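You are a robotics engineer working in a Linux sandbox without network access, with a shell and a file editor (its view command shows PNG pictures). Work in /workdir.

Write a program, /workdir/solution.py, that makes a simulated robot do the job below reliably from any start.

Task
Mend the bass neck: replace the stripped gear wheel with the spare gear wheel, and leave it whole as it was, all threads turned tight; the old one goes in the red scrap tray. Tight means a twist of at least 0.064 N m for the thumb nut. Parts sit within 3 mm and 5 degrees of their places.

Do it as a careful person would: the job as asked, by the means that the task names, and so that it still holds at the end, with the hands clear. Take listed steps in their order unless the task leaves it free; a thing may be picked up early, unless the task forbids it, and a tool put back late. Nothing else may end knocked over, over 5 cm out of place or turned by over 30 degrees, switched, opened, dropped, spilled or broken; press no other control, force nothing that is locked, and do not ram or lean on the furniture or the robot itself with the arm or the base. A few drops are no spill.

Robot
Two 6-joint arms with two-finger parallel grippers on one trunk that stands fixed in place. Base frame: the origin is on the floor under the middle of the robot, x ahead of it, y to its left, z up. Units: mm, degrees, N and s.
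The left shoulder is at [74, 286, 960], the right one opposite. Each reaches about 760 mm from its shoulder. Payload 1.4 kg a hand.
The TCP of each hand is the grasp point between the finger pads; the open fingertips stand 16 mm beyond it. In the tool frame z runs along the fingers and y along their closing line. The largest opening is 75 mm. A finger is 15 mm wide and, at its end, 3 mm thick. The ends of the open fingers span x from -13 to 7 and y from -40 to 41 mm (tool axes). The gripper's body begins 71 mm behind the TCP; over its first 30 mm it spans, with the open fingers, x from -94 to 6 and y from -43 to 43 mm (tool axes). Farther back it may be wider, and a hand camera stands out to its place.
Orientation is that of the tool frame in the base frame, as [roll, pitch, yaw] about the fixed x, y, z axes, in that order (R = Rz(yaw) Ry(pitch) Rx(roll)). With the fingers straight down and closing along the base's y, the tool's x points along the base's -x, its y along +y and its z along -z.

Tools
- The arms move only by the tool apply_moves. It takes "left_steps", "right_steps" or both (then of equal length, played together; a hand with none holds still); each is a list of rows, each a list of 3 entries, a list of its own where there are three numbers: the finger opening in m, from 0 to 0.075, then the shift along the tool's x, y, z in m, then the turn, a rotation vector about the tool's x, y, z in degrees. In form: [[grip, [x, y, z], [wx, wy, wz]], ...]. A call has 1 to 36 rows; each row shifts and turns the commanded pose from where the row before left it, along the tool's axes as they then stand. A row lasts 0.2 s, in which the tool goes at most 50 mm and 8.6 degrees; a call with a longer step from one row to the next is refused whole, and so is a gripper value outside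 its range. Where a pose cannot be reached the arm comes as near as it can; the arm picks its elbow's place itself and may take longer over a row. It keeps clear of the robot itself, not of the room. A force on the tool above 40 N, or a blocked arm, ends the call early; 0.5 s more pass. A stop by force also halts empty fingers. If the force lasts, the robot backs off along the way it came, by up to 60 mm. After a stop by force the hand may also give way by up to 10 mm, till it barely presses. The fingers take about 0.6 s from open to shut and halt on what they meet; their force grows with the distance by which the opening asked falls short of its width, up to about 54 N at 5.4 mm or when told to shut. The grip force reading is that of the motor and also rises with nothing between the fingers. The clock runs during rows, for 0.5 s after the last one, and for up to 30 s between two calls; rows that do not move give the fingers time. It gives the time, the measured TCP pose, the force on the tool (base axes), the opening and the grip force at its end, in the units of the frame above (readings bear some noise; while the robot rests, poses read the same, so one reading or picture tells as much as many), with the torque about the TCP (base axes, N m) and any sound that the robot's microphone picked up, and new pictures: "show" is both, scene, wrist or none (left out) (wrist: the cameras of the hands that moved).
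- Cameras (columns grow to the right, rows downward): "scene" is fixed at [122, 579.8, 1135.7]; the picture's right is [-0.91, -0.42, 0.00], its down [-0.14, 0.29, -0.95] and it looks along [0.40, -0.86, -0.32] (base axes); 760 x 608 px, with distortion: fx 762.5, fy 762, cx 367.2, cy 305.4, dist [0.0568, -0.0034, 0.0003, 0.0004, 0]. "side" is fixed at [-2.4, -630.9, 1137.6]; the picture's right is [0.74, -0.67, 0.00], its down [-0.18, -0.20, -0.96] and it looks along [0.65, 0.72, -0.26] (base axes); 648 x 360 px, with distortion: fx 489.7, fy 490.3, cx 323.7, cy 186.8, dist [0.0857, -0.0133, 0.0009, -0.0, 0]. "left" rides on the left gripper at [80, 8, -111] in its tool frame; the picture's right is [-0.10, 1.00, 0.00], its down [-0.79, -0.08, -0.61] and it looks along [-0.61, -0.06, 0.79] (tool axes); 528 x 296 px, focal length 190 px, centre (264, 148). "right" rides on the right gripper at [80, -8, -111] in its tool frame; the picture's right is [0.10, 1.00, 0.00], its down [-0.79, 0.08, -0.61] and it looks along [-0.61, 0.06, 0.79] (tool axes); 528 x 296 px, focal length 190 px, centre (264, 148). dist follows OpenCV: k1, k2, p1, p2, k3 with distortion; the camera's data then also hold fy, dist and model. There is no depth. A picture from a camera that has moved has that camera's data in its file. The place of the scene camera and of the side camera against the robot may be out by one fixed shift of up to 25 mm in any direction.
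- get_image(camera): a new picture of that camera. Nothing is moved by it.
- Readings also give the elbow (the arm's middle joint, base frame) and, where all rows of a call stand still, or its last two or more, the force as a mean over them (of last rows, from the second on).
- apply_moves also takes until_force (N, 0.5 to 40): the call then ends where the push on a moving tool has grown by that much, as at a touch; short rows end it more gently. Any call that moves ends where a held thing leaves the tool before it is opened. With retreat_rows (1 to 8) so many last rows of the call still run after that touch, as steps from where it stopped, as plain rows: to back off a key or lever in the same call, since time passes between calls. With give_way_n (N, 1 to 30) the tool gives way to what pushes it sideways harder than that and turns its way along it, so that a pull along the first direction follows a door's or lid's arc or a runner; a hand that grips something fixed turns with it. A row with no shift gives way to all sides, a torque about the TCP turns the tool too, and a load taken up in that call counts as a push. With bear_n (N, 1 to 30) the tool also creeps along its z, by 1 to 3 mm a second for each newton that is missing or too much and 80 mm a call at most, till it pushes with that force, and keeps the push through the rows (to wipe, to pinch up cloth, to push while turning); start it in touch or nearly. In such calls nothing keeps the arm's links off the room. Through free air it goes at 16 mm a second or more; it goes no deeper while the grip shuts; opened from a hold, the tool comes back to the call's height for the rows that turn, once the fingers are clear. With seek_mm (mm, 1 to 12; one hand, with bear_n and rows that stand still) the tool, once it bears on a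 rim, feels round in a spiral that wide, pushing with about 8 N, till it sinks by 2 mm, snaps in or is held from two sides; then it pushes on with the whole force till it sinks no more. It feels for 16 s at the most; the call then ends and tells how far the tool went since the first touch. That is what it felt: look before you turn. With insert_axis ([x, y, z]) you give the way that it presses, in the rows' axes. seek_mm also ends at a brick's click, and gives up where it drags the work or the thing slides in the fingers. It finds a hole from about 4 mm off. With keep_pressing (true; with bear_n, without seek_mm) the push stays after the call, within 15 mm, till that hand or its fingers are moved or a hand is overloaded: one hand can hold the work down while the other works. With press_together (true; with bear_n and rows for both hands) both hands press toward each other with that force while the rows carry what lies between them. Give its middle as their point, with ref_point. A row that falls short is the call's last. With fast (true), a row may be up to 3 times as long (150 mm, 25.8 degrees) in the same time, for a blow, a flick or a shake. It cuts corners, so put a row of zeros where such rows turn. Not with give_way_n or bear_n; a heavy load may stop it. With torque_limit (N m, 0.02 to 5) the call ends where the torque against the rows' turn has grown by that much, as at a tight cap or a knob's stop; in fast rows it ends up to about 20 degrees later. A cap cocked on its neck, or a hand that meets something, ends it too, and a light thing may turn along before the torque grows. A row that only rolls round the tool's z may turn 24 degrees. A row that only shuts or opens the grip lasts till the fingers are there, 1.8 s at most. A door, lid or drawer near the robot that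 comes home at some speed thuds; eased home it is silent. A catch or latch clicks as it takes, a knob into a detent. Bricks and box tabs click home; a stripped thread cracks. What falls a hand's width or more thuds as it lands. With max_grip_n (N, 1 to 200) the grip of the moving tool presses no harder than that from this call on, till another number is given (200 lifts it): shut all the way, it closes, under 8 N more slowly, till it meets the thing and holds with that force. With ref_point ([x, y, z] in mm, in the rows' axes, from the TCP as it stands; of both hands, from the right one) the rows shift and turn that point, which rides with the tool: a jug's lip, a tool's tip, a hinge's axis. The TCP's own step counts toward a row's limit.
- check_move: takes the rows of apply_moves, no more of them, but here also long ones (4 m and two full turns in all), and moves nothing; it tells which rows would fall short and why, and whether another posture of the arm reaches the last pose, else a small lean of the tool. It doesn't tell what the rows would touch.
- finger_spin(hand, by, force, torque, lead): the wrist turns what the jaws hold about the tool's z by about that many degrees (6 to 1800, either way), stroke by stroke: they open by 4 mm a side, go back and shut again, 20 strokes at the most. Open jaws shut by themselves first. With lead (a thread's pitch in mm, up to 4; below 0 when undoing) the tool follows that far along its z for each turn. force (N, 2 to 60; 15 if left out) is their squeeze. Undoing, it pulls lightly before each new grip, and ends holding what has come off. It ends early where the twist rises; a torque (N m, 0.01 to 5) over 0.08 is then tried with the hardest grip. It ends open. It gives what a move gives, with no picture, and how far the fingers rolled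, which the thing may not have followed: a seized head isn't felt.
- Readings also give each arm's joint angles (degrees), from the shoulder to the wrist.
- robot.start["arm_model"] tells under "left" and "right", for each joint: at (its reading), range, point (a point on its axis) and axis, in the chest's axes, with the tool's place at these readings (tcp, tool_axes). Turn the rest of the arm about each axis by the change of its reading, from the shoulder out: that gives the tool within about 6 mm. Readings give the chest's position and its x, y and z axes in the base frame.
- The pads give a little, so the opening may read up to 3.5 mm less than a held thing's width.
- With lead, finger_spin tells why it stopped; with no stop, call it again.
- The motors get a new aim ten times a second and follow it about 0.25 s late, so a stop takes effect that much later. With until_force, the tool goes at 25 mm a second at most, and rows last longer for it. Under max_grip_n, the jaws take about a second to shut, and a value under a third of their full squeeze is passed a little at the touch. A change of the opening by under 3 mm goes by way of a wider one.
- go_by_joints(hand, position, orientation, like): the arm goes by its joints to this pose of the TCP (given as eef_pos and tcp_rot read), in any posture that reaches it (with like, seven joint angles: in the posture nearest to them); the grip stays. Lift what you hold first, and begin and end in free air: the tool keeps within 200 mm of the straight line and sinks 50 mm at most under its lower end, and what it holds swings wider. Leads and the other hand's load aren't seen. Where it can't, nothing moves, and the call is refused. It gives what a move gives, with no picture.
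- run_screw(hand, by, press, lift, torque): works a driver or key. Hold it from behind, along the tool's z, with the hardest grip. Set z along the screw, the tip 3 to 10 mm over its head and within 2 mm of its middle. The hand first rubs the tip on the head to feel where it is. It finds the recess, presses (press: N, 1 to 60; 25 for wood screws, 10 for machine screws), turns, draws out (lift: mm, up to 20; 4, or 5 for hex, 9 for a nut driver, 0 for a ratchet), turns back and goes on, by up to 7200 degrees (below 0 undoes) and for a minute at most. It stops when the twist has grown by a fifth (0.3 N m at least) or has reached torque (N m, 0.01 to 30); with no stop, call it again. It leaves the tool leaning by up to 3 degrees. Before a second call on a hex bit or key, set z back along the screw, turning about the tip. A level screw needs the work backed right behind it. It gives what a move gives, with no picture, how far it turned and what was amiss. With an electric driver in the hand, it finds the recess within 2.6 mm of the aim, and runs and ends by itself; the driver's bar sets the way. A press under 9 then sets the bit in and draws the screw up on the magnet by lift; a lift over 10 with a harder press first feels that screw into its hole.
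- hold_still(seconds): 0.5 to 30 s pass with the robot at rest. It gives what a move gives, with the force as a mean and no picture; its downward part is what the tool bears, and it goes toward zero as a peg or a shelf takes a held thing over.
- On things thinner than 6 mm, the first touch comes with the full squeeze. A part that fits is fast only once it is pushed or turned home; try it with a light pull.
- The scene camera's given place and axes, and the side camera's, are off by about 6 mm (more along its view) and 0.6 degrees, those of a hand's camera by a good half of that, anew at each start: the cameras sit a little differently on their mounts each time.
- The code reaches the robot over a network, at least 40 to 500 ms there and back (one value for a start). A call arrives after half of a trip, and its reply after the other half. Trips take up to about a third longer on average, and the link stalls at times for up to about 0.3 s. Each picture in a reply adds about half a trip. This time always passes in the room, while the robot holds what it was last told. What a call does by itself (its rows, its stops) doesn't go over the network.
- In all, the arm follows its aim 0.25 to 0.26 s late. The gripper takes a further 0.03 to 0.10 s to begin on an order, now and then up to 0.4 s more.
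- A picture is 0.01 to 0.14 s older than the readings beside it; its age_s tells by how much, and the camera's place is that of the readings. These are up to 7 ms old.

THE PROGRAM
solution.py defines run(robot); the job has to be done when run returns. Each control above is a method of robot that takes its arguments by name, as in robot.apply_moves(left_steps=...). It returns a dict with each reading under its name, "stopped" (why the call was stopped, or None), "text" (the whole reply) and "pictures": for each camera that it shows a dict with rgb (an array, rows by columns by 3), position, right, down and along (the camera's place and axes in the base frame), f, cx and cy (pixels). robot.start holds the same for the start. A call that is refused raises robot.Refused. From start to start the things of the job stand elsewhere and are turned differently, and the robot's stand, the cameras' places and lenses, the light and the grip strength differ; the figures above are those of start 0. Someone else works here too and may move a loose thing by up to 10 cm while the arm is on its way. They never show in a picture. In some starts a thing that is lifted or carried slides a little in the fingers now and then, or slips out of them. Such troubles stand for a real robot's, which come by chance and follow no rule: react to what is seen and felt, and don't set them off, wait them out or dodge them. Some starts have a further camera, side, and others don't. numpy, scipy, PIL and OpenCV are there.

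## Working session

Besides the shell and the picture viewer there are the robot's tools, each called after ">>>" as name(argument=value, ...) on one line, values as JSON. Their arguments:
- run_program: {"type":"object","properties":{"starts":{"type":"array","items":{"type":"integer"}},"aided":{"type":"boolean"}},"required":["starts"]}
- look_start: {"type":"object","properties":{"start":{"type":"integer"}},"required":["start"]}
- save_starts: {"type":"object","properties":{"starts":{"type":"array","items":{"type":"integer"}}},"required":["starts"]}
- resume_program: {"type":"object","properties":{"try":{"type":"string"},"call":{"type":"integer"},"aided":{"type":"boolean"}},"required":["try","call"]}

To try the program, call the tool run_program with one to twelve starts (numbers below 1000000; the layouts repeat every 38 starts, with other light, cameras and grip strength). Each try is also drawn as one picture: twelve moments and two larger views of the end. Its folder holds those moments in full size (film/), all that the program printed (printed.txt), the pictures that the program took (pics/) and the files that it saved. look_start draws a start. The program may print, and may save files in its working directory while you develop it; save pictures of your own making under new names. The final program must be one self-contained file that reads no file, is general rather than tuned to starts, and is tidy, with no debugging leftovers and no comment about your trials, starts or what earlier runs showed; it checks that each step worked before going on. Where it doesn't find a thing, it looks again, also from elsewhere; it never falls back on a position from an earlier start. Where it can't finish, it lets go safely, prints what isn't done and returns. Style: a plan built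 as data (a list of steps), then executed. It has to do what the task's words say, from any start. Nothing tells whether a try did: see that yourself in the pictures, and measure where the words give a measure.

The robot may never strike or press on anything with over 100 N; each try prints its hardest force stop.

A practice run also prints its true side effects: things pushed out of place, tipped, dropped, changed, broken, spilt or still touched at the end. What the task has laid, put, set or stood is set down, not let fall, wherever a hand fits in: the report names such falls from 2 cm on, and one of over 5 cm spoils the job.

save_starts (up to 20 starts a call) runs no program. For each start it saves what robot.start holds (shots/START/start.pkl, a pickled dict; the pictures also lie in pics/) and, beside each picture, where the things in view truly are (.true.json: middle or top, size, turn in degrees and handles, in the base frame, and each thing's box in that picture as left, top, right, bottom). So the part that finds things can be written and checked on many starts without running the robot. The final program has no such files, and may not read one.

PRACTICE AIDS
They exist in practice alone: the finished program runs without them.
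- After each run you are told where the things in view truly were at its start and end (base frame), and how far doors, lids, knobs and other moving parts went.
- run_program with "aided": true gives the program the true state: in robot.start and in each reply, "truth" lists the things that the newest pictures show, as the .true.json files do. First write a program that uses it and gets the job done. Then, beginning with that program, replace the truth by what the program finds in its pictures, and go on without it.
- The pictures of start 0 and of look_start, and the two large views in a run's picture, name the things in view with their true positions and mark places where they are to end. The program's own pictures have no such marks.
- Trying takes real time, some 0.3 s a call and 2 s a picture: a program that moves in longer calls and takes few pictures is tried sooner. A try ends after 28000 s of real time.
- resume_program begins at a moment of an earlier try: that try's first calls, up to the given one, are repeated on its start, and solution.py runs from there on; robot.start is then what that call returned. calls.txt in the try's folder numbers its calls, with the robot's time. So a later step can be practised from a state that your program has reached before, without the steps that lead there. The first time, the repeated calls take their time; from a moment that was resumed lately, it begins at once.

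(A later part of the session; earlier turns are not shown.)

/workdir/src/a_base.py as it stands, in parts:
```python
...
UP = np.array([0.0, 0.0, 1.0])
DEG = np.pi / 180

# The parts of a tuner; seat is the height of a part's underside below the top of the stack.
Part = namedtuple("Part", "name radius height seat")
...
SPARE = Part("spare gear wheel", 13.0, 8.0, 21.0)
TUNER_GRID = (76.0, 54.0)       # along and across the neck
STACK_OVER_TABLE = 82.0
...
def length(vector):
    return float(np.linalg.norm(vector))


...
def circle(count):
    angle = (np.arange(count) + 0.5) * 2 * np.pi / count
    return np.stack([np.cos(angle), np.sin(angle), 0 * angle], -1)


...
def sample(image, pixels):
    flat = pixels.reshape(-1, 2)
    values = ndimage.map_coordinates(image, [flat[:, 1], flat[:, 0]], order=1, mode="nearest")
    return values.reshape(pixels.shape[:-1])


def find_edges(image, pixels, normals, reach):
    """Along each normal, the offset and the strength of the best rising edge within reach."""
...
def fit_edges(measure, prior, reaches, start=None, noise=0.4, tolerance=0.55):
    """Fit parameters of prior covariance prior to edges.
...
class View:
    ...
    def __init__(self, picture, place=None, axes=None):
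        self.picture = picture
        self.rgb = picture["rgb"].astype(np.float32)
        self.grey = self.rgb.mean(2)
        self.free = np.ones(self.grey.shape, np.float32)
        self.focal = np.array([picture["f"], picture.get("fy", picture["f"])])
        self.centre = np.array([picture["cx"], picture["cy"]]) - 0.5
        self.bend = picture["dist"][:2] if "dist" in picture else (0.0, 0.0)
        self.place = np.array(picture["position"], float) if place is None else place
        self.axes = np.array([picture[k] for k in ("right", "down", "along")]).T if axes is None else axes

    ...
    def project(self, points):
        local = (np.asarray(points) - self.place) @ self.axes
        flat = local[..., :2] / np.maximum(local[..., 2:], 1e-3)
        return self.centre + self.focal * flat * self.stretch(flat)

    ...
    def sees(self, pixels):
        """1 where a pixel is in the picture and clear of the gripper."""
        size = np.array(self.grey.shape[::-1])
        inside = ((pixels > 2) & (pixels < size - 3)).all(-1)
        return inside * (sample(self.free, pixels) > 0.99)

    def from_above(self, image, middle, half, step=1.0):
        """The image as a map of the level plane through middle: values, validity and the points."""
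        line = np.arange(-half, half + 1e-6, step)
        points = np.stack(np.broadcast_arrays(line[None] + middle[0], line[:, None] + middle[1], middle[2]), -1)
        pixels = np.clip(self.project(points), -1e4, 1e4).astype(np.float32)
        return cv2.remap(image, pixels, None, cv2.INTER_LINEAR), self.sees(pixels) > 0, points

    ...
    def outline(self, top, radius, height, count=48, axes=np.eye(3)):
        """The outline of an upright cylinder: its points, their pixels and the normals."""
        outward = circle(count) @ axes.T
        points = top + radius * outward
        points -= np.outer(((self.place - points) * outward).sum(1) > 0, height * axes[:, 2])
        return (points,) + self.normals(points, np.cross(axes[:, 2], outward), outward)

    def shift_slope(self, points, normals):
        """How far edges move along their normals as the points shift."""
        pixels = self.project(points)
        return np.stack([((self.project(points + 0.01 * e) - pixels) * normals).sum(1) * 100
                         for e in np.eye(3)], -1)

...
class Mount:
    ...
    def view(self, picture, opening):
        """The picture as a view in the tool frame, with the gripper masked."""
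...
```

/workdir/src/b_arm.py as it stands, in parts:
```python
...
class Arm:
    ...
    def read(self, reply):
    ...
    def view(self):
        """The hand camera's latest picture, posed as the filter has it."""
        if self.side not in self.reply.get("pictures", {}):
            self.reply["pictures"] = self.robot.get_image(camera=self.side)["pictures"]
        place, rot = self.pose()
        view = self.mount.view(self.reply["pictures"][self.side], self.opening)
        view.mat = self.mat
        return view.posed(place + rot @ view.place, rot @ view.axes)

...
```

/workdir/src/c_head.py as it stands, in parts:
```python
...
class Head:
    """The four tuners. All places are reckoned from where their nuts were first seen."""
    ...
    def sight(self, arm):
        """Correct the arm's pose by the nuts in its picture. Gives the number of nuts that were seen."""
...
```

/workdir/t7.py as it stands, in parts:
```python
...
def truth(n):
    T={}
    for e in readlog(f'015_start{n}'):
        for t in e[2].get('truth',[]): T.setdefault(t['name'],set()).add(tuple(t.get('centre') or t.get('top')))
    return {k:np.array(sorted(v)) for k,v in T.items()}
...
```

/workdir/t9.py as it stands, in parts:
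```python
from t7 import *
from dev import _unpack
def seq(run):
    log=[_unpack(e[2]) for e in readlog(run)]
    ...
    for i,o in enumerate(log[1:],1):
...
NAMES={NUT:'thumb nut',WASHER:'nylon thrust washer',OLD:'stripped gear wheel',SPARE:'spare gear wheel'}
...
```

```bash
cd /workdir && python - <<'E'
s=open('src/a_base.py').read()
a=s.index('# The parts of a tuner');b=s.index('TUNER_GRID =')
s=s[:a]+'''# The parts of a tuner. seat: the height of a part's underside below the top of the stack;
# tint: how much warmer, greener and lighter than the blue mat it looks.
Part = namedtuple("Part", "name radius height seat tint")
NUT = Part("thumb nut", 9.0, 8.0, 8.0, (0.28, -0.05, -1.2))
WASHER = Part("washer", 8.0, 5.0, 13.0, (0.33, 0.02, 0.8))
OLD = Part("stripped gear wheel", 12.5, 8.0, 21.0, (1.1, 0.05, -0.65))
SPARE = Part("spare gear wheel", 12.5, 8.0, 21.0, (1.45, 0.3, 0.2))
'''+s[b:]
s=s.replace('''        self.free = np.ones(self.grey.shape, np.float32)
''','''        self.free = np.ones(self.grey.shape, np.float32)
        self.tint = None
''')
open('src/a_base.py','w').write(s)
s=open('src/b_arm.py').read()
s=s.replace("        view.mat = self.mat\n","        view.tint = tints(view.rgb, self.mat)\n")
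open('src/b_arm.py','w').write(s)
E
cat > src/d_mat.py <<'E'


# ---------------------------------------------------------------- the mat and what lies on it

def log_colours(rgb):
    return np.log(cv2.GaussianBlur(rgb.astype(np.float32), (0, 0), 0.8) + 4)


def mat_colour(picture):
    """The logarithm of the blue mat's colour, as this camera renders it."""
    colours = log_colours(picture["rgb"]).reshape(-1, 3)
    blue = np.where(colours.mean(1) > np.log(30), colours[:, 2] - colours[:, 0], -9)
    level = np.percentile(blue, 93)
    for _ in range(4):
        near = np.abs(blue - level) < 0.12
        level = np.median(blue[near])
    return np.median(colours[near], 0)


def tints(rgb, mat):
    """For each pixel, how much warmer, greener and lighter than the mat it is."""
    return (log_colours(rgb) - mat) @ np.array([[1, -0.5, 1 / 3], [0, 1, 1 / 3], [-1, -0.5, 1 / 3]], np.float32)


def mat_mask(view):
    warm, green, light = np.moveaxis(view.tint, -1, 0)
    return ((np.abs(warm + 0.02) < 0.22) & (np.abs(green) < 0.08) & (light > -1.5) & (light < 0.55)) * view.free


def red_mask(view):
    warm, green, _ = np.moveaxis(view.tint, -1, 0)
    return ((warm > 0.8) & (green < -0.17 * warm)) * view.free


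def likeness(view, part):
    """An image that is about 0 on the mat and 1 on the part."""
    weights = np.array(part.tint) / np.array([0.1, 0.06, 0.25]) ** 2
    return view.tint @ (weights / (weights @ part.tint)).astype(np.float32)


def fit_part(view, part, top, spread, axes=np.eye(3)):
    """Lay a part's outline on its edges against the mat.

    Gives its top's middle, the share of the outline that was found, and by how much it seems too wide.
    """
    image = -likeness(view, part)

    def measure(x, reach):
        points, pixels, normals = view.outline(top + x[:3], part.radius + x[3], part.height, axes=axes)
        offset, strength = find_edges(image, pixels, normals, reach)
        slope = view.shift_slope(points, normals)
        outward = circle(len(points)) @ axes.T
        trust = np.clip((strength - 0.05) / 0.1, 0, 1) * view.sees(pixels + normals)
        return offset, trust, np.c_[slope, (slope * outward).sum(1)]

    x, _, good = fit_edges(measure, np.diag(np.r_[spread, 0.5]) ** 2, (6, 4, 3.5, 3), noise=0.7, tolerance=1.3)
    return top + x[:3], good.mean(), x[3]


def lying_parts(view, part, middle, half):
    """The places around middle where such a part lies on the mat, the clearest first."""
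    step, mask, plane = (1.0 if half < 150 else 2.0), mat_mask(view), middle + part.height * UP
    mat, valid, points = view.from_above(mask, plane, half, step)
    body = view.from_above(np.clip(2 * likeness(view, part), 0, 1) * (1 - mask), plane, half, step)[0] * valid
    size = int((part.radius + 14) / step)
    radius = step * np.hypot(*np.mgrid[-size:size + 1, -size:size + 1])

    def mean(image, low, high):
        ring = ((radius >= low) & (radius < high)).astype(np.float32)
        return cv2.filter2D(image.astype(np.float32), -1, ring / ring.sum(), borderType=cv2.BORDER_CONSTANT)

    outer = (part.radius + 2, part.radius + 12)
    score = mean(body, 4.0, part.radius) * mean(mat, *outer) / np.maximum(mean(valid, *outer), 0.5)
    score = cv2.GaussianBlur(score, (0, 0), 1.0)
    peaks = (score == ndimage.maximum_filter(score, int(16 / step))) & (score > 0.2)
    found = []
    for top in points[peaks][np.argsort(-score[peaks])[:10]]:
        top, share, wider = fit_part(view, part, top, (5.0, 5.0, 0.01))
        face = view.project(top + (part.radius + 3) / 2 * circle(24))
        ring = view.project(top - part.height / 2 * UP + (part.radius + 9) * circle(32))
        around = sample(mask, ring) > 0.5
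        if around.sum() < 10 or view.sees(face).mean() < 0.6:
            continue
        tint = np.array([np.median(sample(view.tint[..., k], face)) for k in range(3)])
        tint[2] -= np.median(sample(view.tint[..., 2], ring[around]))
        odd = length((tint - part.tint) / [0.3, 0.12, 0.45])
        found.append((top - part.height * UP, share, wider, tint, around.sum()/view.sees(ring).sum(), odd))
    return found
E
cat > t10.py <<'E'
from t9 import *
import sys
def show(i,v,parts,mid,half,T):
    for part in parts:
        for f in lying_parts(v,part,mid,half):
            d=min([length(f[0][:2]-t[:2]) for t in T.get(NAMES[part],[])]+[999])
            if f[1]>.3 and f[5]<2.2 or d<14: print(i,part.name[:6],f[0][:2],'d %.0f share %.2f wider %.1f'%(d,*f[1:3]),f[3],'around %.2f odd %.1f'%f[4:6],'dist %.0f'%length(v.place-f[0]),'' if d<14 else 'FALSE')
if __name__=='__main__':
  H=Head([450.3,-68.8,822],-45*DEG)
  T={'thumb nut':[[301,-11]],'nylon thrust washer':[[272,41]],'stripped gear wheel':[[240,-21]],'spare gear wheel':[[360,51]]}
  for i,a,o in seq('013_start1'):
    H.marks=[1,2,3] if i>5 else [0,1,2,3]
    H.sight(a)
    if i in(86,96,107,112,114,128,145): show(i,a.view(),(NUT,WASHER,OLD,SPARE),np.array([300,0,740.]),140,T)
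  for n in (2,19,33):
    T=truth(n);H=Head(np.array([450.3,-68.8,822]),-45*DEG);print('start',n)
    for i,a,o in seq(f'015_start{n}'):
        if i>1: H.sight(a); show(i,a.view(),(NUT,WASHER,OLD,SPARE),np.array([450,0,740.]),300,{'spare gear wheel':T['spare gear wheel']})
E
python t10.py
```

```text
86 thumb  [300.60 -11.72] d 1 share 1.00 wider -0.4 [0.38 -0.07 -1.39] around 1.00 odd 0.5 dist 160 
86 spare  [361.08 52.30] d 2 share 0.92 wider -0.8 [1.41 0.30 0.29] around 1.07 odd 0.2 dist 219 
96 thumb  [300.93 -11.12] d 0 share 1.00 wider -0.4 [0.26 -0.07 -1.03] around 1.00 odd 0.4 dist 158 
96 washer [273.39 41.66] d 2 share 1.00 wider 0.6 [0.48 0.03 0.73] around 1.00 odd 0.5 dist 161 
96 stripp [362.09 -32.04] d 123 share 0.35 wider -0.0 [1.08 0.10 0.18] around 0.50 odd 1.9 dist 194 FALSE
107 washer [272.60 41.12] d 1 share 0.77 wider -0.1 [0.43 0.02 0.60] around 0.95 odd 0.6 dist 204 
107 stripp [239.39 -19.84] d 1 share 0.83 wider -1.0 [1.44 0.06 -0.45] around 0.88 odd 1.2 dist 160 
112 thumb  [259.53 -80.39] d 81 share 0.31 wider -0.1 [0.50 -0.00 -2.11] around 0.31 odd 2.2 dist 309 FALSE
112 washer [271.87 41.04] d 0 share 1.00 wider -0.0 [0.25 0.01 0.53] around 1.00 odd 0.7 dist 336 
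112 washer [298.47 -74.11] d 118 share 0.40 wider 0.2 [0.36 0.04 0.31] around 0.53 odd 1.1 dist 285 FALSE
112 washer [310.25 -87.03] d 134 share 0.40 wider 0.2 [0.39 0.04 0.30] around 0.53 odd 1.1 dist 276 FALSE
112 washer [412.46 48.36] d 141 share 0.48 wider -0.2 [0.75 0.08 0.14] around 0.44 odd 2.1 dist 281 FALSE
112 stripp [370.65 106.64] d 183 share 0.56 wider 0.1 [0.94 0.09 0.25] around 0.42 odd 2.1 dist 328 FALSE
112 stripp [342.16 -16.25] d 102 share 0.46 wider -0.1 [1.12 0.15 -0.09] around 0.38 odd 1.5 dist 275 FALSE
112 stripp [413.25 40.99] d 184 share 0.35 wider 0.1 [0.80 0.08 0.12] around 0.34 odd 2.0 dist 277 FALSE
112 spare  [342.25 -18.86] d 72 share 0.33 wider 0.1 [1.12 0.15 -0.11] around 0.40 odd 1.8 dist 274 FALSE
114 washer [273.37 44.11] d 3 share 0.98 wider 0.3 [0.31 0.02 0.70] around 1.00 odd 0.2 dist 159 
114 stripp [420.41 27.95] d 187 share 0.33 wider -0.1 [1.09 0.10 0.26] around 0.40 odd 2.1 dist 182 FALSE
114 spare  [363.75 55.08] d 6 share 0.94 wider 0.1 [1.68 0.36 0.05] around 1.03 odd 1.0 dist 166 
128 thumb  [301.99 -8.19] d 3 share 1.00 wider -0.4 [0.26 -0.06 -1.07] around 1.00 odd 0.3 dist 150 
128 washer [273.68 45.16] d 4 share 0.88 wider 1.1 [0.49 0.02 0.72] around 0.87 odd 0.6 dist 153 
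128 stripp [240.29 -16.75] d 4 share 0.60 wider -0.8 [1.23 0.07 -0.63] around 1.33 odd 0.5 dist 129 
128 stripp [364.36 -29.86] d 125 share 0.31 wider -0.1 [1.06 0.10 0.23] around 0.50 odd 2.0 dist 189 FALSE
145 thumb  [299.24 -8.93] d 3 share 0.98 wider -0.3 [0.29 -0.06 -1.34] around 1.04 odd 0.3 dist 151 
145 stripp [239.09 -20.37] d 1 share 0.48 wider -0.2 [1.23 0.07 -0.73] around 0.81 odd 0.5 dist 139 
start 2
2 thumb  [249.53 158.23] d 999 share 0.44 wider 0.2 [0.59 0.07 -0.50] around 0.69 odd 2.1 dist 442 FALSE
2 washer [387.64 282.23] d 999 share 0.56 wider 0.2 [0.31 0.00 0.31] around 0.62 odd 1.1 dist 540 FALSE
2 washer [302.66 196.24] d 999 share 0.50 wider 0.1 [0.34 -0.00 0.68] around 0.56 odd 0.3 dist 466 FALSE
2 washer [187.62 243.97] d 999 share 0.50 wider 0.2 [0.53 0.07 0.71] around 0.53 odd 0.8 dist 519 FALSE
2 washer [496.96 65.23] d 999 share 0.50 wider 0.1 [0.47 0.02 0.29] around 0.50 odd 1.2 dist 418 FALSE
2 washer [586.62 7.10] d 999 share 0.42 wider 0.2 [0.45 0.02 0.27] around 0.50 odd 1.2 dist 440 FALSE
2 washer [564.50 -3.28] d 999 share 0.48 wider 0.1 [0.49 0.03 0.31] around 0.53 odd 1.2 dist 422 FALSE
2 stripp [371.62 105.63] d 999 share 0.62 wider -0.4 [0.95 0.09 0.21] around 0.50 odd 2.0 dist 405 FALSE
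2 stripp [331.13 147.00] d 999 share 0.60 wider -0.1 [1.01 0.08 0.15] around 0.50 odd 1.8 dist 430 FALSE
2 stripp [359.92 -30.07] d 999 share 0.42 wider 0.1 [0.97 0.07 -0.06] around 0.44 odd 1.4 dist 331 FALSE
2 spare  [293.30 79.65] d 1 share 1.00 wider -0.6 [1.26 0.28 0.21] around 1.00 odd 0.6 dist 385 
3 washer [467.17 55.78] d 999 share 0.44 wider 0.2 [0.47 0.03 0.32] around 0.59 odd 1.2 dist 342 FALSE
3 washer [489.19 65.12] d 999 share 0.40 wider 0.2 [0.48 0.03 0.23] around 0.60 odd 1.4 dist 350 FALSE
3 washer [380.15 277.58] d 999 share 0.31 wider 0.0 [0.36 0.00 0.48] around 0.65 odd 0.7 dist 493 FALSE
3 washer [326.15 -75.90] d 999 share 0.35 wider 0.2 [0.39 0.02 0.47] around 0.53 odd 0.8 dist 309 FALSE
3 washer [539.34 6.24] d 999 share 0.35 wider 0.2 [0.47 0.03 0.31] around 0.53 odd 1.2 dist 337 FALSE
3 washer [339.02 -87.01] d 999 share 0.31 wider 0.2 [0.39 0.02 0.53] around 0.56 odd 0.6 dist 304 FALSE
3 stripp [371.03 105.01] d 999 share 0.62 wider -0.4 [0.96 0.09 0.22] around 0.50 odd 2.0 dist 370 FALSE
3 stripp [329.12 147.06] d 999 share 0.69 wider -0.1 [0.98 0.06 0.16] around 0.47 odd 1.8 dist 405 FALSE
3 stripp [356.53 -29.86] d 999 share 0.42 wider 0.2 [1.00 0.11 0.10] around 0.44 odd 1.8 dist 311 FALSE
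3 spare  [292.76 79.71] d 1 share 0.62 wider -0.6 [1.14 0.23 0.27] around 1.06 odd 1.2 dist 375 
3 spare  [356.68 -29.69] d 126 share 0.40 wider 0.1 [1.02 0.11 0.11] around 0.44 odd 2.1 dist 311 FALSE
4 washer [488.58 55.77] d 999 share 0.35 wider 0.3 [0.48 0.02 0.36] around 0.53 odd 1.1 dist 366 FALSE
4 washer [509.95 65.10] d 999 share 0.35 wider 0.2 [0.49 0.02 0.35] around 0.53 odd 1.1 dist 379 FALSE
4 washer [491.52 72.96] d 999 share 0.33 wider 0.1 [0.49 0.03 0.29] around 0.53 odd 1.3 dist 376 FALSE
4 washer [578.81 -3.79] d 999 share 0.40 wider 0.2 [0.50 0.03 0.27] around 0.53 odd 1.3 dist 388 FALSE
4 washer [556.66 -14.14] d 999 share 0.35 wider 0.2 [0.50 0.03 0.34] around 0.56 odd 1.2 dist 373 FALSE
4 washer [414.43 -144.96] d 999 share 0.33 wider 0.2 [0.30 0.02 1.01] around 0.56 odd 0.5 dist 300 FALSE
4 washer [561.62 6.33] d 999 share 0.38 wider 0.2 [0.52 0.03 0.27] around 0.53 odd 1.3 dist 381 FALSE
4 washer [434.26 -153.08] d 999 share 0.31 wider 0.1 [0.36 0.02 0.80] around 0.47 odd 0.1 dist 306 FALSE
4 spare  [560.98 -80.62] d 312 share 0.40 wider 0.0 [1.00 0.13 0.40] around 0.34 odd 2.1 dist 363 FALSE
5 thumb  [541.73 -47.64] d 999 share 0.90 wider 2.1 [0.74 0.03 -1.10] around 0.42 odd 1.7 dist 309 FALSE
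5 washer [182.68 246.56] d 999 share 0.40 wider 0.0 [0.52 0.07 0.64] around 0.64 odd 0.8 dist 508 FALSE
5 washer [332.33 -65.07] d 999 share 0.33 wider 0.2 [0.17 0.01 0.90] around 0.53 odd 0.6 dist 269 FALSE
5 washer [299.88 198.42] d 999 share 0.46 wider 0.0 [0.37 -0.00 0.72] around 0.59 odd 0.3 dist 434 FALSE
5 washer [553.35 0.72] d 999 share 0.44 wider 0.1 [0.55 0.03 0.38] around 0.50 odd 1.2 dist 333 FALSE
5 washer [564.80 24.08] d 999 share 0.40 wider 0.2 [0.48 0.03 0.29] around 0.50 odd 1.2 dist 349 FALSE
5 stripp [370.76 106.72] d 999 share 0.62 wider -0.2 [0.98 0.09 0.23] around 0.50 odd 2.0 dist 355 FALSE
5 stripp [330.85 147.07] d 999 share 0.62 wider -0.1 [1.03 0.09 0.14] around 0.47 odd 1.8 dist 389 FALSE
5 spare  [293.15 79.50] d 1 share 1.00 wider -0.9 [1.31 0.29 0.13] around 1.00 odd 0.5 dist 349 
6 washer [319.13 -73.79] d 999 share 0.35 wider 0.1 [0.41 0.03 0.32] around 0.71 odd 1.1 dist 309 FALSE
6 washer [299.61 -66.27] d 999 share 0.31 wider 0.1 [0.35 0.03 0.45] around 0.63 odd 0.8 dist 322 FALSE
6 washer [519.47 0.03] d 999 share 0.33 wider 0.1 [0.45 0.02 0.45] around 0.53 odd 0.9 dist 290 FALSE
6 washer [531.23 22.89] d 999 share 0.38 wider 0.2 [0.46 0.02 0.35] around 0.50 odd 1.1 dist 303 FALSE
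6 washer [553.11 250.19] d 999 share 0.48 wider -0.0 [0.32 0.01 0.63] around 0.53 odd 0.4 dist 470 FALSE
6 washer [383.65 -149.09] d 999 share 0.33 wider 0.2 [0.34 0.02 0.67] around 0.53 odd 0.3 dist 271 FALSE
6 stripp [370.45 106.20] d 999 share 0.58 wider -0.2 [0.95 0.08 0.23] around 0.50 odd 2.0 dist 372 FALSE
6 stripp [354.48 -180.17] d 999 share 0.48 wider 0.6 [0.65 0.05 -0.29] around 0.44 odd 1.7 dist 286 FALSE
6 stripp [340.49 -12.40] d 999 share 0.40 wider 0.0 [0.94 0.11 0.20] around 0.38 odd 2.0 dist 318 FALSE
6 spare  [293.09 79.67] d 1 share 1.00 wider -1.0 [1.06 0.20 0.19] around 0.97 odd 1.6 dist 387 
7 thumb  [151.50 266.77] d 999 share 0.40 wider 0.1 [0.30 -0.00 -1.70] around 0.47 odd 1.2 dist 409 FALSE
7 thumb  [247.21 156.65] d 999 share 0.31 wider 0.0 [0.41 0.05 -0.54] around 0.69 odd 1.7 dist 311 FALSE
7 washer [187.20 247.21] d 999 share 0.52 wider 0.3 [0.52 0.07 0.71] around 0.50 odd 0.8 dist 386 FALSE
7 washer [642.38 -12.59] d 999 share 0.42 wider 0.2 [0.48 0.02 0.08] around 0.50 odd 1.7 dist 452 FALSE
7 washer [205.44 298.02] d 999 share 0.54 wider 0.1 [0.45 -0.00 0.50] around 0.53 odd 0.8 dist 425 FALSE
7 washer [240.78 168.29] d 999 share 0.42 wider 0.0 [0.61 0.10 0.20] around 0.53 odd 1.8 dist 319 FALSE
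7 washer [462.82 -169.69] d 999 share 0.33 wider 0.1 [0.56 0.03 0.10] around 0.47 odd 1.7 dist 322 FALSE
7 stripp [360.30 -31.33] d 999 share 0.38 wider -0.0 [1.20 0.11 0.06] around 0.50 odd 1.7 dist 247 FALSE
7 stripp [373.03 105.83] d 999 share 0.69 wider -0.3 [1.00 0.09 0.22] around 0.50 odd 2.0 dist 303 FALSE
7 spare  [360.69 -31.08] d 129 share 0.33 wider -0.1 [1.21 0.11 0.05] around 0.52 odd 1.8 dist 247 FALSE
8 thumb  [514.17 38.61] d 999 share 1.00 wider 0.3 [0.35 0.01 -0.76] around 0.60 odd 1.1 dist 585 FALSE
8 thumb  [318.23 128.57] d 999 share 0.40 wider -0.0 [0.39 -0.01 -0.41] around 0.62 odd 1.8 dist 553 FALSE
8 washer [388.01 278.93] d 999 share 0.58 wider 0.2 [0.30 -0.00 0.29] around 0.62 odd 1.1 dist 686 FALSE
8 washer [304.19 194.29] d 999 share 0.48 wider 0.1 [0.34 -0.01 0.71] around 0.56 odd 0.3 dist 598 FALSE
8 washer [518.27 76.65] d 999 share 0.46 wider -0.1 [0.44 0.02 0.28] around 0.44 odd 1.2 dist 607 FALSE
8 washer [539.83 83.88] d 999 share 0.56 wider 0.3 [0.38 0.01 0.31] around 0.50 odd 1.1 dist 624 FALSE
8 stripp [370.94 104.92] d 999 share 0.62 wider -0.1 [0.96 0.09 0.19] around 0.47 odd 2.0 dist 554 FALSE
8 stripp [361.09 -29.64] d 999 share 0.56 wider 0.0 [1.02 0.09 -0.05] around 0.47 odd 1.4 dist 472 FALSE
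8 stripp [331.18 145.26] d 999 share 0.65 wider 0.1 [1.01 0.09 0.15] around 0.47 odd 1.8 dist 568 FALSE
8 stripp [465.12 -287.49] d 999 share 0.35 wider -0.1 [0.94 0.07 -0.48] around 0.34 odd 0.7 dist 471 FALSE
8 spare  [292.78 78.08] d 1 share 1.00 wider -0.9 [1.26 0.26 0.15] around 1.00 odd 0.7 dist 512 
9 washer [558.28 248.11] d 999 share 0.44 wider 0.1 [0.32 0.01 0.60] around 0.53 odd 0.5 dist 391 FALSE
9 washer [371.61 -128.65] d 999 share 0.42 wider 0.3 [0.47 0.02 0.28] around 0.50 odd 1.3 dist 376 FALSE
9 washer [580.30 -73.51] d 999 share 0.40 wider 0.1 [0.52 0.03 0.23] around 0.44 odd 1.4 dist 420 FALSE
9 washer [423.85 -199.75] d 999 share 0.38 wider 0.1 [0.51 0.04 0.31] around 0.50 odd 1.2 dist 432 FALSE
9 stripp [371.01 105.18] d 999 share 0.38 wider 0.1 [0.90 0.06 0.27] around 0.72 odd 2.2 dist 291 FALSE
9 stripp [471.26 202.76] d 999 share 0.50 wider -0.0 [1.00 0.07 0.10] around 0.53 odd 1.7 dist 333 FALSE
9 stripp [358.52 -33.82] d 999 share 0.60 wider -0.1 [1.14 0.10 -0.27] around 0.50 odd 0.9 dist 323 FALSE
9 stripp [415.74 22.68] d 999 share 0.44 wider 0.0 [1.15 0.09 0.14] around 0.50 odd 1.8 dist 312 FALSE
9 spare  [415.67 22.46] d 135 share 0.46 wider -0.0 [1.15 0.09 0.15] around 0.50 odd 2.0 dist 312 FALSE
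9 spare  [375.67 -71.29] d 172 share 0.50 wider -0.0 [1.01 0.14 0.36] around 0.38 odd 2.0 dist 343 FALSE
10 thumb  [385.36 -155.49] d 999 share 1.00 wider 1.0 [0.46 0.01 -0.96] around 0.53 odd 0.9 dist 465 FALSE
10 washer [297.68 188.38] d 999 share 0.44 wider -0.0 [0.25 0.00 1.22] around 0.56 odd 1.0 dist 328 FALSE
10 washer [168.51 221.08] d 999 share 0.62 wider 0.1 [0.75 0.11 0.79] around 0.56 odd 1.6 dist 407 FALSE
10 washer [370.06 97.29] d 999 share 0.62 wider -0.2 [0.88 0.06 0.30] around 0.56 odd 2.2 dist 317 FALSE
10 stripp [412.34 20.37] d 999 share 0.46 wider -0.1 [1.18 0.10 0.26] around 0.47 odd 2.1 dist 343 FALSE
10 spare  [291.65 79.50] d 1 share 1.00 wider -0.1 [1.24 0.28 0.41] around 1.00 odd 0.9 dist 353 
10 spare  [412.41 20.13] d 133 share 0.46 wider -0.1 [1.19 0.10 0.25] around 0.47 odd 1.9 dist 343 FALSE
11 washer [183.94 236.92] d 999 share 0.56 wider 0.6 [0.70 0.10 0.84] around 0.95 odd 1.4 dist 396 FALSE
11 washer [246.65 171.97] d 999 share 0.40 wider 0.1 [0.69 0.11 0.78] around 0.78 odd 1.4 dist 341 FALSE
11 washer [385.50 277.84] d 999 share 0.50 wider 0.1 [0.34 0.00 0.40] around 0.59 odd 0.9 dist 383 FALSE
11 washer [555.69 247.91] d 999 share 0.48 wider 0.1 [0.32 0.01 0.64] around 0.56 odd 0.4 dist 414 FALSE
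11 washer [508.35 25.10] d 999 share 0.38 wider 0.2 [0.47 0.02 0.49] around 0.56 odd 0.8 dist 325 FALSE
11 washer [576.97 -43.32] d 999 share 0.40 wider 0.2 [0.54 0.02 0.24] around 0.50 odd 1.4 dist 369 FALSE
11 stripp [469.34 202.81] d 999 share 0.60 wider -0.0 [1.04 0.08 0.08] around 0.74 odd 1.6 dist 356 FALSE
11 stripp [414.57 23.26] d 999 share 0.35 wider 0.0 [1.01 0.07 0.18] around 0.56 odd 1.9 dist 294 FALSE
11 stripp [329.59 146.52] d 999 share 0.50 wider -0.1 [1.16 0.10 0.17] around 0.50 odd 1.9 dist 313 FALSE
11 stripp [373.17 102.82] d 999 share 0.33 wider -0.5 [1.05 0.09 -0.00] around 0.56 odd 1.5 dist 298 FALSE
11 spare  [329.75 146.46] d 77 share 0.50 wider -0.1 [1.16 0.10 0.17] around 0.50 odd 1.9 dist 313 FALSE
12 thumb  [491.91 -303.53] d 999 share 0.31 wider -0.1 [0.73 -0.00 -0.51] around 0.34 odd 2.2 dist 484 FALSE
12 washer [550.39 -86.87] d 999 share 0.35 wider 0.1 [0.56 0.04 0.40] around 0.47 odd 1.2 dist 317 FALSE
12 washer [564.12 -99.43] d 999 share 0.48 wider 0.2 [0.55 0.03 0.38] around 0.44 odd 1.2 dist 330 FALSE
start 19
2 thumb  [250.43 158.56] d 999 share 0.42 wider -0.1 [0.54 0.07 -0.47] around 0.69 odd 2.1 dist 446 FALSE
2 washer [517.20 74.53] d 999 share 0.50 wider 0.3 [0.45 0.02 0.25] around 0.68 odd 1.3 dist 433 FALSE
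2 washer [187.98 242.75] d 999 share 0.52 wider -0.2 [0.50 0.07 0.63] around 0.53 odd 0.8 dist 522 FALSE
2 washer [386.68 281.93] d 999 share 0.56 wider 0.1 [0.33 0.00 0.23] around 0.62 odd 1.3 dist 543 FALSE
2 washer [303.13 197.02] d 999 share 0.50 wider 0.1 [0.35 -0.01 0.54] around 0.59 odd 0.6 dist 470 FALSE
2 washer [564.69 -0.10] d 999 share 0.48 wider 0.1 [0.49 0.02 0.22] around 0.50 odd 1.4 dist 422 FALSE
2 washer [585.40 8.32] d 999 share 0.42 wider 0.2 [0.45 0.02 0.22] around 0.50 odd 1.4 dist 438 FALSE
2 stripp [633.74 -45.38] d 999 share 0.77 wider -0.8 [1.04 0.16 -0.02] around 1.00 odd 1.7 dist 452 FALSE
2 stripp [371.84 105.83] d 999 share 0.62 wider -0.4 [0.89 0.08 0.20] around 0.50 odd 2.0 dist 408 FALSE
2 stripp [331.86 146.45] d 999 share 0.60 wider -0.1 [0.96 0.07 0.09] around 0.50 odd 1.7 dist 433 FALSE
2 stripp [361.46 -30.41] d 999 share 0.65 wider 0.5 [0.88 0.05 -0.07] around 0.44 odd 1.5 dist 332 FALSE
2 spare  [634.10 -45.29] d 3 share 0.75 wider -0.8 [1.02 0.15 -0.02] around 1.00 odd 2.0 dist 453 
3 thumb  [251.54 161.33] d 999 share 0.44 wider -0.1 [0.51 0.06 -0.47] around 0.77 odd 2.0 dist 444 FALSE
3 washer [487.28 67.06] d 999 share 0.42 wider 0.3 [0.46 0.01 0.17] around 0.78 odd 1.5 dist 353 FALSE
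3 washer [397.11 -133.07] d 999 share 0.33 wider 0.2 [0.24 0.01 0.96] around 0.84 odd 0.5 dist 290 FALSE
3 washer [324.99 -72.90] d 999 share 0.35 wider 0.2 [0.34 0.01 0.54] around 0.56 odd 0.6 dist 311 FALSE
3 washer [336.40 -84.78] d 999 share 0.38 wider 0.2 [0.34 0.01 0.56] around 0.56 odd 0.5 dist 306 FALSE
3 washer [243.27 172.14] d 999 share 0.38 wider 0.1 [0.54 0.08 0.34] around 0.65 odd 1.3 dist 455 FALSE
< truncated lines 148-221 >
...99 share 0.81 wider 0.7 [0.59 0.02 -0.11] around 0.81 odd 2.1 dist 398 FALSE
9 stripp [496.93 19.06] d 999 share 0.69 wider 0.3 [0.67 0.04 -0.20] around 0.66 odd 1.7 dist 344 FALSE
9 stripp [353.53 -19.98] d 999 share 0.48 wider 0.1 [1.02 0.07 -0.26] around 0.50 odd 0.9 dist 320 FALSE
9 stripp [409.45 34.43] d 999 share 0.40 wider 0.0 [1.06 0.08 0.13] around 0.53 odd 1.7 dist 309 FALSE
9 stripp [469.42 213.22] d 999 share 0.48 wider -0.1 [0.91 0.05 0.07] around 0.50 odd 1.7 dist 334 FALSE
9 stripp [367.57 117.52] d 999 share 0.40 wider 0.0 [0.83 0.05 0.24] around 0.67 odd 2.2 dist 291 FALSE
9 spare  [603.60 -26.49] d 34 share 0.52 wider -0.2 [1.04 0.17 -0.40] around 0.78 odd 2.2 dist 418 FALSE
9 spare  [370.89 -56.59] d 260 share 0.56 wider -0.1 [0.96 0.13 0.24] around 0.38 odd 2.2 dist 338 FALSE
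10 thumb  [385.80 -157.05] d 999 share 1.00 wider 0.7 [0.31 -0.01 -0.67] around 0.53 odd 1.2 dist 468 FALSE
10 washer [297.73 187.99] d 999 share 0.44 wider 0.1 [0.28 0.00 0.98] around 0.56 odd 0.5 dist 327 FALSE
10 washer [168.62 220.80] d 999 share 0.62 wider 0.4 [0.71 0.10 0.66] around 0.56 odd 1.4 dist 405 FALSE
10 washer [321.44 144.79] d 999 share 0.44 wider 0.1 [0.91 0.02 0.42] around 0.56 odd 2.1 dist 322 FALSE
10 washer [370.11 96.88] d 999 share 0.65 wider -0.1 [0.81 0.03 0.31] around 0.56 odd 1.9 dist 318 FALSE
10 stripp [631.04 -46.79] d 999 share 1.00 wider -1.4 [1.25 0.22 -0.05] around 1.00 odd 2.0 dist 421 FALSE
10 stripp [412.57 19.68] d 999 share 0.44 wider -0.1 [1.06 0.08 0.24] around 0.50 odd 2.0 dist 345 FALSE
10 spare  [631.01 -46.78] d 1 share 1.00 wider -1.5 [1.25 0.22 -0.05] around 1.00 odd 1.1 dist 421 
11 washer [245.47 172.22] d 999 share 0.42 wider 0.1 [0.65 0.09 0.73] around 0.73 odd 1.2 dist 340 FALSE
11 washer [385.07 277.56] d 999 share 0.52 wider 0.1 [0.33 0.00 0.28] around 0.62 odd 1.2 dist 385 FALSE
11 washer [183.76 237.52] d 999 share 0.40 wider 0.2 [0.66 0.10 0.75] around 0.88 odd 1.3 dist 395 FALSE
11 washer [554.79 247.65] d 999 share 0.48 wider 0.2 [0.33 0.01 0.52] around 0.56 odd 0.6 dist 417 FALSE
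11 washer [577.64 -41.42] d 999 share 0.40 wider 0.2 [0.52 0.02 0.02] around 0.53 odd 1.8 dist 371 FALSE
11 washer [567.21 -30.78] d 999 share 0.42 wider 0.2 [0.51 0.02 0.12] around 0.56 odd 1.6 dist 363 FALSE
11 stripp [468.51 202.86] d 999 share 0.52 wider -0.0 [0.95 0.06 0.07] around 0.71 odd 1.7 dist 358 FALSE
11 stripp [414.14 22.97] d 999 share 0.35 wider 0.0 [0.90 0.05 0.22] around 0.53 odd 2.0 dist 294 FALSE
11 stripp [329.33 146.39] d 999 share 0.52 wider -0.1 [1.11 0.07 0.08] around 0.50 odd 1.6 dist 313 FALSE
11 stripp [371.21 104.98] d 999 share 0.40 wider -0.1 [1.01 0.07 -0.02] around 0.53 odd 1.4 dist 299 FALSE
11 spare  [629.33 -46.03] d 2 share 1.00 wider -1.5 [1.37 0.28 -0.13] around 1.00 odd 0.8 dist 405 
12 washer [488.56 -22.40] d 999 share 0.35 wider 0.1 [0.46 0.02 0.34] around 0.80 odd 1.1 dist 261 FALSE
12 washer [552.44 -87.70] d 999 share 0.35 wider 0.1 [0.51 0.02 0.26] around 0.44 odd 1.3 dist 319 FALSE
12 washer [566.25 -100.40] d 999 share 0.40 wider 0.2 [0.51 0.02 0.22] around 0.47 odd 1.4 dist 333 FALSE
12 spare  [630.26 -46.24] d 1 share 1.00 wider -1.5 [1.34 0.25 -0.05] around 1.00 odd 0.8 dist 329 
start 33
2 thumb  [249.35 160.77] d 999 share 0.46 wider 0.1 [0.46 0.06 -0.45] around 0.72 odd 2.0 dist 455 FALSE
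2 thumb  [477.62 -299.47] d 999 share 0.31 wider 0.1 [0.41 0.02 -0.53] around 0.31 odd 1.6 dist 369 FALSE
2 washer [302.35 198.41] d 999 share 0.48 wider -0.1 [0.33 -0.01 0.54] around 0.62 odd 0.6 dist 478 FALSE
2 washer [386.72 284.53] d 999 share 0.54 wider 0.2 [0.30 -0.00 0.30] around 0.59 odd 1.1 dist 551 FALSE
2 washer [494.52 67.41] d 999 share 0.50 wider 0.1 [0.47 0.02 0.28] around 0.52 odd 1.3 dist 424 FALSE
2 washer [185.33 247.54] d 999 share 0.54 wider 0.0 [0.51 0.06 0.63] around 0.50 odd 0.8 dist 534 FALSE
2 washer [562.32 -0.59] d 999 share 0.48 wider 0.2 [0.47 0.02 0.27] around 0.47 odd 1.3 dist 425 FALSE
2 washer [240.19 170.31] d 999 share 0.44 wider -0.0 [0.58 0.09 0.45] around 0.59 odd 1.3 dist 463 FALSE
2 washer [582.91 9.01] d 999 share 0.42 wider 0.2 [0.44 0.01 0.21] around 0.50 odd 1.4 dist 441 FALSE
2 stripp [371.49 107.26] d 999 share 0.62 wider -0.5 [0.93 0.08 0.18] around 0.50 odd 1.9 dist 415 FALSE
2 stripp [330.93 149.36] d 999 share 0.58 wider -0.1 [0.99 0.06 0.12] around 0.47 odd 1.7 dist 441 FALSE
2 stripp [360.36 -29.48] d 999 share 0.56 wider 0.2 [0.92 0.06 -0.07] around 0.44 odd 1.4 dist 339 FALSE
2 spare  [429.84 -219.68] d 1 share 0.94 wider -0.1 [1.39 0.30 0.29] around 0.69 odd 0.3 dist 330 
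3 thumb  [249.27 163.51] d 999 share 0.50 wider 0.0 [0.40 0.05 -0.44] around 0.74 odd 1.9 dist 450 FALSE
3 washer [462.51 55.94] d 999 share 0.40 wider 0.2 [0.43 0.02 0.28] around 0.62 odd 1.2 dist 347 FALSE
3 washer [484.11 65.48] d 999 share 0.40 wider 0.2 [0.45 0.02 0.15] around 0.57 odd 1.5 dist 354 FALSE
3 washer [373.91 274.20] d 999 share 0.33 wider 0.0 [0.31 -0.01 0.51] around 0.55 odd 0.7 dist 497 FALSE
3 washer [321.86 -74.83] d 999 share 0.38 wider 0.2 [0.39 0.02 0.34] around 0.56 odd 1.0 dist 321 FALSE
3 washer [298.43 197.75] d 999 share 0.46 wider 0.1 [0.32 -0.01 0.46] around 0.56 odd 0.8 dist 456 FALSE
3 washer [542.03 8.50] d 999 share 0.38 wider 0.2 [0.44 0.02 0.28] around 0.53 odd 1.2 dist 342 FALSE
3 washer [237.98 177.11] d 999 share 0.40 wider 0.0 [0.57 0.08 0.64] around 0.57 odd 1.0 dist 464 FALSE
3 washer [552.57 -2.23] d 999 share 0.35 wider 0.2 [0.43 0.02 0.31] around 0.53 odd 1.2 dist 341 FALSE
3 washer [340.66 -82.81] d 999 share 0.33 wider 0.2 [0.40 0.02 0.69] around 0.53 odd 0.3 dist 314 FALSE
3 stripp [369.62 106.81] d 999 share 0.60 wider -0.5 [0.92 0.07 0.22] around 0.50 odd 2.0 dist 379 FALSE
3 stripp [328.13 148.57] d 999 share 0.60 wider -0.2 [0.96 0.04 0.11] around 0.47 odd 1.8 dist 414 FALSE
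3 stripp [354.29 -28.24] d 999 share 0.42 wider -0.0 [0.94 0.09 0.07] around 0.41 odd 1.7 dist 322 FALSE
4 washer [489.71 56.27] d 999 share 0.35 wider 0.4 [0.47 0.02 0.34] around 0.53 odd 1.1 dist 370 FALSE
4 washer [578.85 -3.25] d 999 share 0.40 wider 0.2 [0.48 0.02 0.19] around 0.53 odd 1.5 dist 392 FALSE
4 washer [510.51 65.92] d 999 share 0.35 wider 0.2 [0.47 0.02 0.30] around 0.56 odd 1.2 dist 383 FALSE
4 washer [415.68 -144.78] d 999 share 0.35 wider 0.2 [0.31 0.02 1.08] around 0.53 odd 0.6 dist 302 FALSE
4 washer [557.31 -12.47] d 999 share 0.40 wider 0.2 [0.48 0.02 0.24] around 0.56 odd 1.3 dist 377 FALSE
4 washer [492.43 73.68] d 999 share 0.33 wider 0.1 [0.48 0.02 0.26] around 0.50 odd 1.3 dist 380 FALSE
4 washer [562.35 6.83] d 999 share 0.38 wider 0.2 [0.49 0.02 0.18] around 0.53 odd 1.5 dist 385 FALSE
4 washer [427.27 -155.93] d 999 share 0.38 wider 0.2 [0.36 0.02 0.86] around 0.53 odd 0.2 dist 306 FALSE
4 spare  [430.37 -219.91] d 1 share 0.90 wider -0.8 [1.36 0.28 0.16] around 0.69 odd 0.4 dist 322 
5 thumb  [250.08 161.41] d 999 share 0.42 wider 0.1 [0.56 0.08 -0.50] around 0.72 odd 2.1 dist 429 FALSE
5 thumb  [537.64 -46.88] d 999 share 1.00 wider 1.6 [0.56 -0.00 -1.26] around 0.37 odd 1.0 dist 311 FALSE
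5 washer [300.74 197.12] d 999 share 0.46 wider -0.2 [0.35 -0.01 0.54] around 0.59 odd 0.6 dist 442 FALSE
5 washer [240.48 167.39] d 999 share 0.42 wider -0.1 [0.57 0.09 -0.00] around 0.66 odd 2.0 dist 437 FALSE
5 washer [401.08 -134.69] d 999 share 0.38 wider 0.3 [0.31 -0.01 0.98] around 0.61 odd 0.5 dist 257 FALSE
5 washer [182.35 245.80] d 999 share 0.42 wider 0.1 [0.52 0.07 0.62] around 0.50 odd 0.8 dist 518 FALSE
5 washer [333.77 -54.78] d 999 share 0.31 wider 0.2 [0.31 -0.01 0.71] around 0.50 odd 0.3 dist 281 FALSE
5 washer [549.70 1.84] d 999 share 0.40 wider 0.1 [0.54 0.02 0.31] around 0.50 odd 1.3 dist 336 FALSE
5 washer [501.21 82.81] d 999 share 0.44 wider 0.2 [0.46 0.01 0.26] around 0.53 odd 1.3 dist 363 FALSE
5 stripp [370.85 106.41] d 999 share 0.60 wider -0.3 [0.95 0.08 0.22] around 0.50 odd 2.0 dist 364 FALSE
5 stripp [331.10 146.76] d 999 share 0.56 wider -0.2 [1.00 0.07 0.12] around 0.47 odd 1.8 dist 398 FALSE
6 thumb  [363.53 -184.03] d 999 share 0.52 wider 0.2 [0.61 0.03 -0.56] around 0.44 odd 1.9 dist 292 FALSE
6 washer [306.41 -78.45] d 999 share 0.42 wider 0.1 [0.33 0.03 0.37] around 0.90 odd 1.0 dist 326 FALSE
6 washer [525.44 21.85] d 999 share 0.35 wider 0.2 [0.44 0.02 0.26] around 0.56 odd 1.3 dist 302 FALSE
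6 washer [514.61 -0.15] d 999 share 0.40 wider 0.4 [0.42 0.02 0.53] around 0.50 odd 0.7 dist 290 FALSE
6 washer [379.30 -150.20] d 999 share 0.38 wider 0.3 [0.41 0.02 0.14] around 0.53 odd 1.5 dist 282 FALSE
6 washer [552.77 251.12] d 999 share 0.52 wider -0.2 [0.33 0.01 0.59] around 0.50 odd 0.5 dist 470 FALSE
6 washer [367.10 -137.68] d 999 share 0.38 wider 0.2 [0.41 0.02 0.09] around 0.53 odd 1.6 dist 287 FALSE
6 stripp [370.34 106.30] d 999 share 0.56 wider -0.2 [0.93 0.08 0.28] around 0.50 odd 2.1 dist 377 FALSE
6 stripp [363.81 -179.87] d 999 share 0.31 wider -0.0 [0.61 0.03 -0.45] around 0.50 odd 1.7 dist 291 FALSE
6 stripp [337.46 -14.46] d 999 share 0.35 wider 0.0 [0.92 0.10 0.17] around 0.34 odd 2.0 dist 327 FALSE
7 thumb  [150.32 267.09] d 999 share 0.44 wider 0.1 [0.22 -0.02 -1.73] around 0.47 odd 1.2 dist 421 FALSE
7 thumb  [615.91 -78.90] d 999 share 1.00 wider 2.6 [0.48 -0.02 -0.94] around 0.50 odd 0.9 dist 422 FALSE
7 washer [186.30 247.10] d 999 share 0.48 wider 0.0 [0.52 0.06 0.63] around 0.50 odd 0.8 dist 397 FALSE
7 washer [611.32 -22.91] d 999 share 0.42 wider 0.1 [0.52 0.02 0.07] around 0.50 odd 1.7 dist 421 FALSE
7 washer [634.52 -10.20] d 999 share 0.44 wider 0.2 [0.47 0.01 0.02] around 0.47 odd 1.8 dist 442 FALSE
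7 washer [205.80 297.17] d 999 share 0.50 wider 0.1 [0.42 -0.01 0.23] around 0.53 odd 1.3 dist 435 FALSE
7 washer [381.11 -89.68] d 999 share 0.33 wider 0.2 [0.40 0.02 0.82] around 0.50 odd 0.2 dist 256 FALSE
7 washer [176.72 237.10] d 999 share 0.48 wider 0.1 [0.58 0.08 0.69] around 0.50 odd 1.0 dist 391 FALSE
7 washer [467.89 -176.75] d 999 share 0.33 wider 0.2 [0.54 0.02 0.03] around 0.50 odd 1.8 dist 324 FALSE
7 stripp [360.18 -31.44] d 999 share 0.38 wider -0.0 [1.16 0.09 0.03] around 0.53 odd 1.6 dist 249 FALSE
7 stripp [372.77 106.03] d 999 share 0.62 wider -0.4 [0.97 0.08 0.17] around 0.50 odd 1.9 dist 308 FALSE
7 spare  [360.46 -31.37] d 201 share 0.38 wider -0.0 [1.17 0.09 0.03] around 0.50 odd 2.0 dist 249 FALSE
8 washer [388.87 281.57] d 999 share 0.58 wider 0.2 [0.29 -0.01 0.24] around 0.69 odd 1.3 dist 694 FALSE
8 washer [304.39 196.45] d 999 share 0.50 wider 0.1 [0.33 -0.00 0.57] around 0.62 odd 0.5 dist 605 FALSE
8 washer [517.31 78.00] d 999 share 0.50 wider -0.0 [0.45 0.02 0.24] around 0.53 odd 1.3 dist 611 FALSE
8 washer [552.44 248.25] d 999 share 0.48 wider 0.1 [0.32 0.01 0.43] around 0.56 odd 0.8 dist 738 FALSE
8 washer [242.64 169.75] d 999 share 0.48 wider 0.0 [0.58 0.09 0.43] around 0.56 odd 1.3 dist 573 FALSE
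8 washer [526.05 97.66] d 999 share 0.56 wider 0.3 [0.41 0.00 0.21] around 0.47 odd 1.4 dist 627 FALSE
8 stripp [429.52 -220.15] d 999 share 1.00 wider -0.5 [1.09 0.19 0.17] around 0.69 odd 2.2 dist 452 FALSE
8 stripp [371.30 106.77] d 999 share 0.60 wider -0.3 [0.93 0.08 0.20] around 0.47 odd 2.0 dist 560 FALSE
8 stripp [361.36 -28.61] d 999 share 0.50 wider 0.1 [0.98 0.07 -0.07] around 0.47 odd 1.4 dist 477 FALSE
8 stripp [331.67 147.49] d 999 share 0.60 wider 0.1 [0.99 0.08 0.10] around 0.41 odd 1.7 dist 575 FALSE
8 stripp [467.49 -290.53] d 999 share 0.40 wider -0.1 [0.86 0.03 -0.62] around 0.34 odd 0.8 dist 473 FALSE
8 spare  [429.42 -220.18] d 0 share 1.00 wider -0.7 [1.09 0.19 0.17] around 0.69 odd 1.5 dist 452 
9 washer [435.68 -226.20] d 999 share 0.40 wider -0.0 [0.49 0.02 0.05] around 0.68 odd 1.8 dist 461 FALSE
9 washer [369.65 83.44] d 999 share 0.60 wider 0.8 [0.87 0.06 0.44] around 0.56 odd 2.0 dist 296 FALSE
9 washer [547.20 236.61] d 999 share 0.44 wider 0.0 [0.34 0.02 0.55] around 0.56 odd 0.6 dist 380 FALSE
9 washer [378.50 -151.78] d 999 share 0.48 wider 0.3 [0.43 0.02 0.11] around 0.56 odd 1.6 dist 399 FALSE
9 stripp [417.45 6.94] d 999 share 0.44 wider -0.0 [1.25 0.10 -0.02] around 0.50 odd 1.6 dist 322 FALSE
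9 stripp [463.35 189.53] d 999 share 0.58 wider -0.7 [0.95 0.05 0.13] around 0.56 odd 1.8 dist 327 FALSE
9 stripp [363.36 -52.30] d 999 share 0.54 wider -0.3 [1.08 0.09 -0.17] around 0.50 odd 1.1 dist 338 FALSE
9 spare  [417.43 6.62] d 227 share 0.46 wider -0.0 [1.27 0.10 -0.01] around 0.50 odd 1.8 dist 322 FALSE
9 spare  [381.05 -92.59] d 136 share 0.52 wider 0.2 [0.99 0.13 0.46] around 0.41 odd 2.2 dist 362 FALSE
10 thumb  [151.63 261.66] d 999 share 0.50 wider -0.0 [0.26 -0.01 -1.63] around 0.44 odd 1.0 dist 438 FALSE
10 thumb  [255.30 178.79] d 999 share 0.31 wider 0.0 [0.52 0.04 -0.37] around 0.66 odd 2.2 dist 366 FALSE
10 washer [474.32 200.72] d 999 share 0.44 wider 0.0 [0.83 0.04 0.18] around 0.64 odd 2.2 dist 291 FALSE
10 washer [297.53 184.97] d 999 share 0.44 wider 0.1 [0.26 0.00 1.26] around 0.56 odd 1.1 dist 342 FALSE
10 washer [169.47 217.19] d 999 share 0.62 wider 0.1 [0.68 0.09 0.73] around 0.50 odd 1.3 dist 422 FALSE
10 washer [370.07 96.05] d 999 share 0.65 wider 0.2 [0.85 0.03 0.24] around 0.53 odd 2.1 dist 330 FALSE
10 stripp [326.82 144.61] d 999 share 0.62 wider -0.7 [0.92 0.02 0.21] around 0.53 odd 2.0 dist 333 FALSE
10 stripp [468.51 200.98] d 999 share 0.33 wider 0.0 [0.86 0.05 0.18] around 0.64 odd 2.0 dist 291 FALSE
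10 stripp [412.21 18.59] d 999 share 0.42 wider -0.1 [1.10 0.09 0.20] around 0.47 odd 1.9 dist 354 FALSE
10 spare  [412.29 18.24] d 239 share 0.42 wider -0.1 [1.10 0.09 0.20] around 0.47 odd 2.1 dist 354 FALSE
11 washer [385.88 275.24] d 999 share 0.52 wider 0.2 [0.32 0.00 0.33] around 0.62 odd 1.1 dist 381 FALSE
11 washer [555.24 246.01] d 999 share 0.50 wider 0.2 [0.33 0.01 0.55] around 0.59 odd 0.6 dist 413 FALSE
11 washer [576.42 -44.68] d 999 share 0.38 wider 0.2 [0.52 0.02 0.12] around 0.50 odd 1.6 dist 371 FALSE
11 washer [486.82 13.42] d 999 share 0.33 wider 0.3 [0.39 0.02 0.74] around 0.53 odd 0.2 dist 318 FALSE
11 washer [508.51 24.21] d 999 share 0.35 wider 0.2 [0.43 0.02 0.48] around 0.50 odd 0.8 dist 327 FALSE
11 stripp [414.35 22.33] d 999 share 0.38 wider 0.0 [0.94 0.06 0.18] around 0.53 odd 1.9 dist 295 FALSE
11 stripp [330.28 145.75] d 999 share 0.54 wider -0.1 [1.05 0.07 0.13] around 0.50 odd 1.8 dist 313 FALSE
11 stripp [371.53 104.08] d 999 share 0.42 wider -0.1 [0.96 0.07 0.12] around 0.56 odd 1.8 dist 299 FALSE
11 stripp [468.81 201.46] d 999 share 0.67 wider -0.1 [1.00 0.06 -0.00] around 0.47 odd 1.5 dist 355 FALSE
12 washer [471.73 -14.25] d 999 share 0.33 wider 0.3 [0.47 0.03 0.42] around 0.44 odd 1.0 dist 264 FALSE
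12 washer [547.05 -91.40] d 999 share 0.38 wider 0.1 [0.54 0.02 0.23] around 0.41 odd 1.5 dist 329 FALSE
12 washer [484.88 -27.18] d 999 share 0.38 wider 0.2 [0.48 0.02 0.23] around 0.44 odd 1.4 dist 273 FALSE
12 washer [562.13 -103.84] d 999 share 0.42 wider 0.2 [0.55 0.02 0.21] around 0.44 odd 1.5 dist 343 FALSE
```

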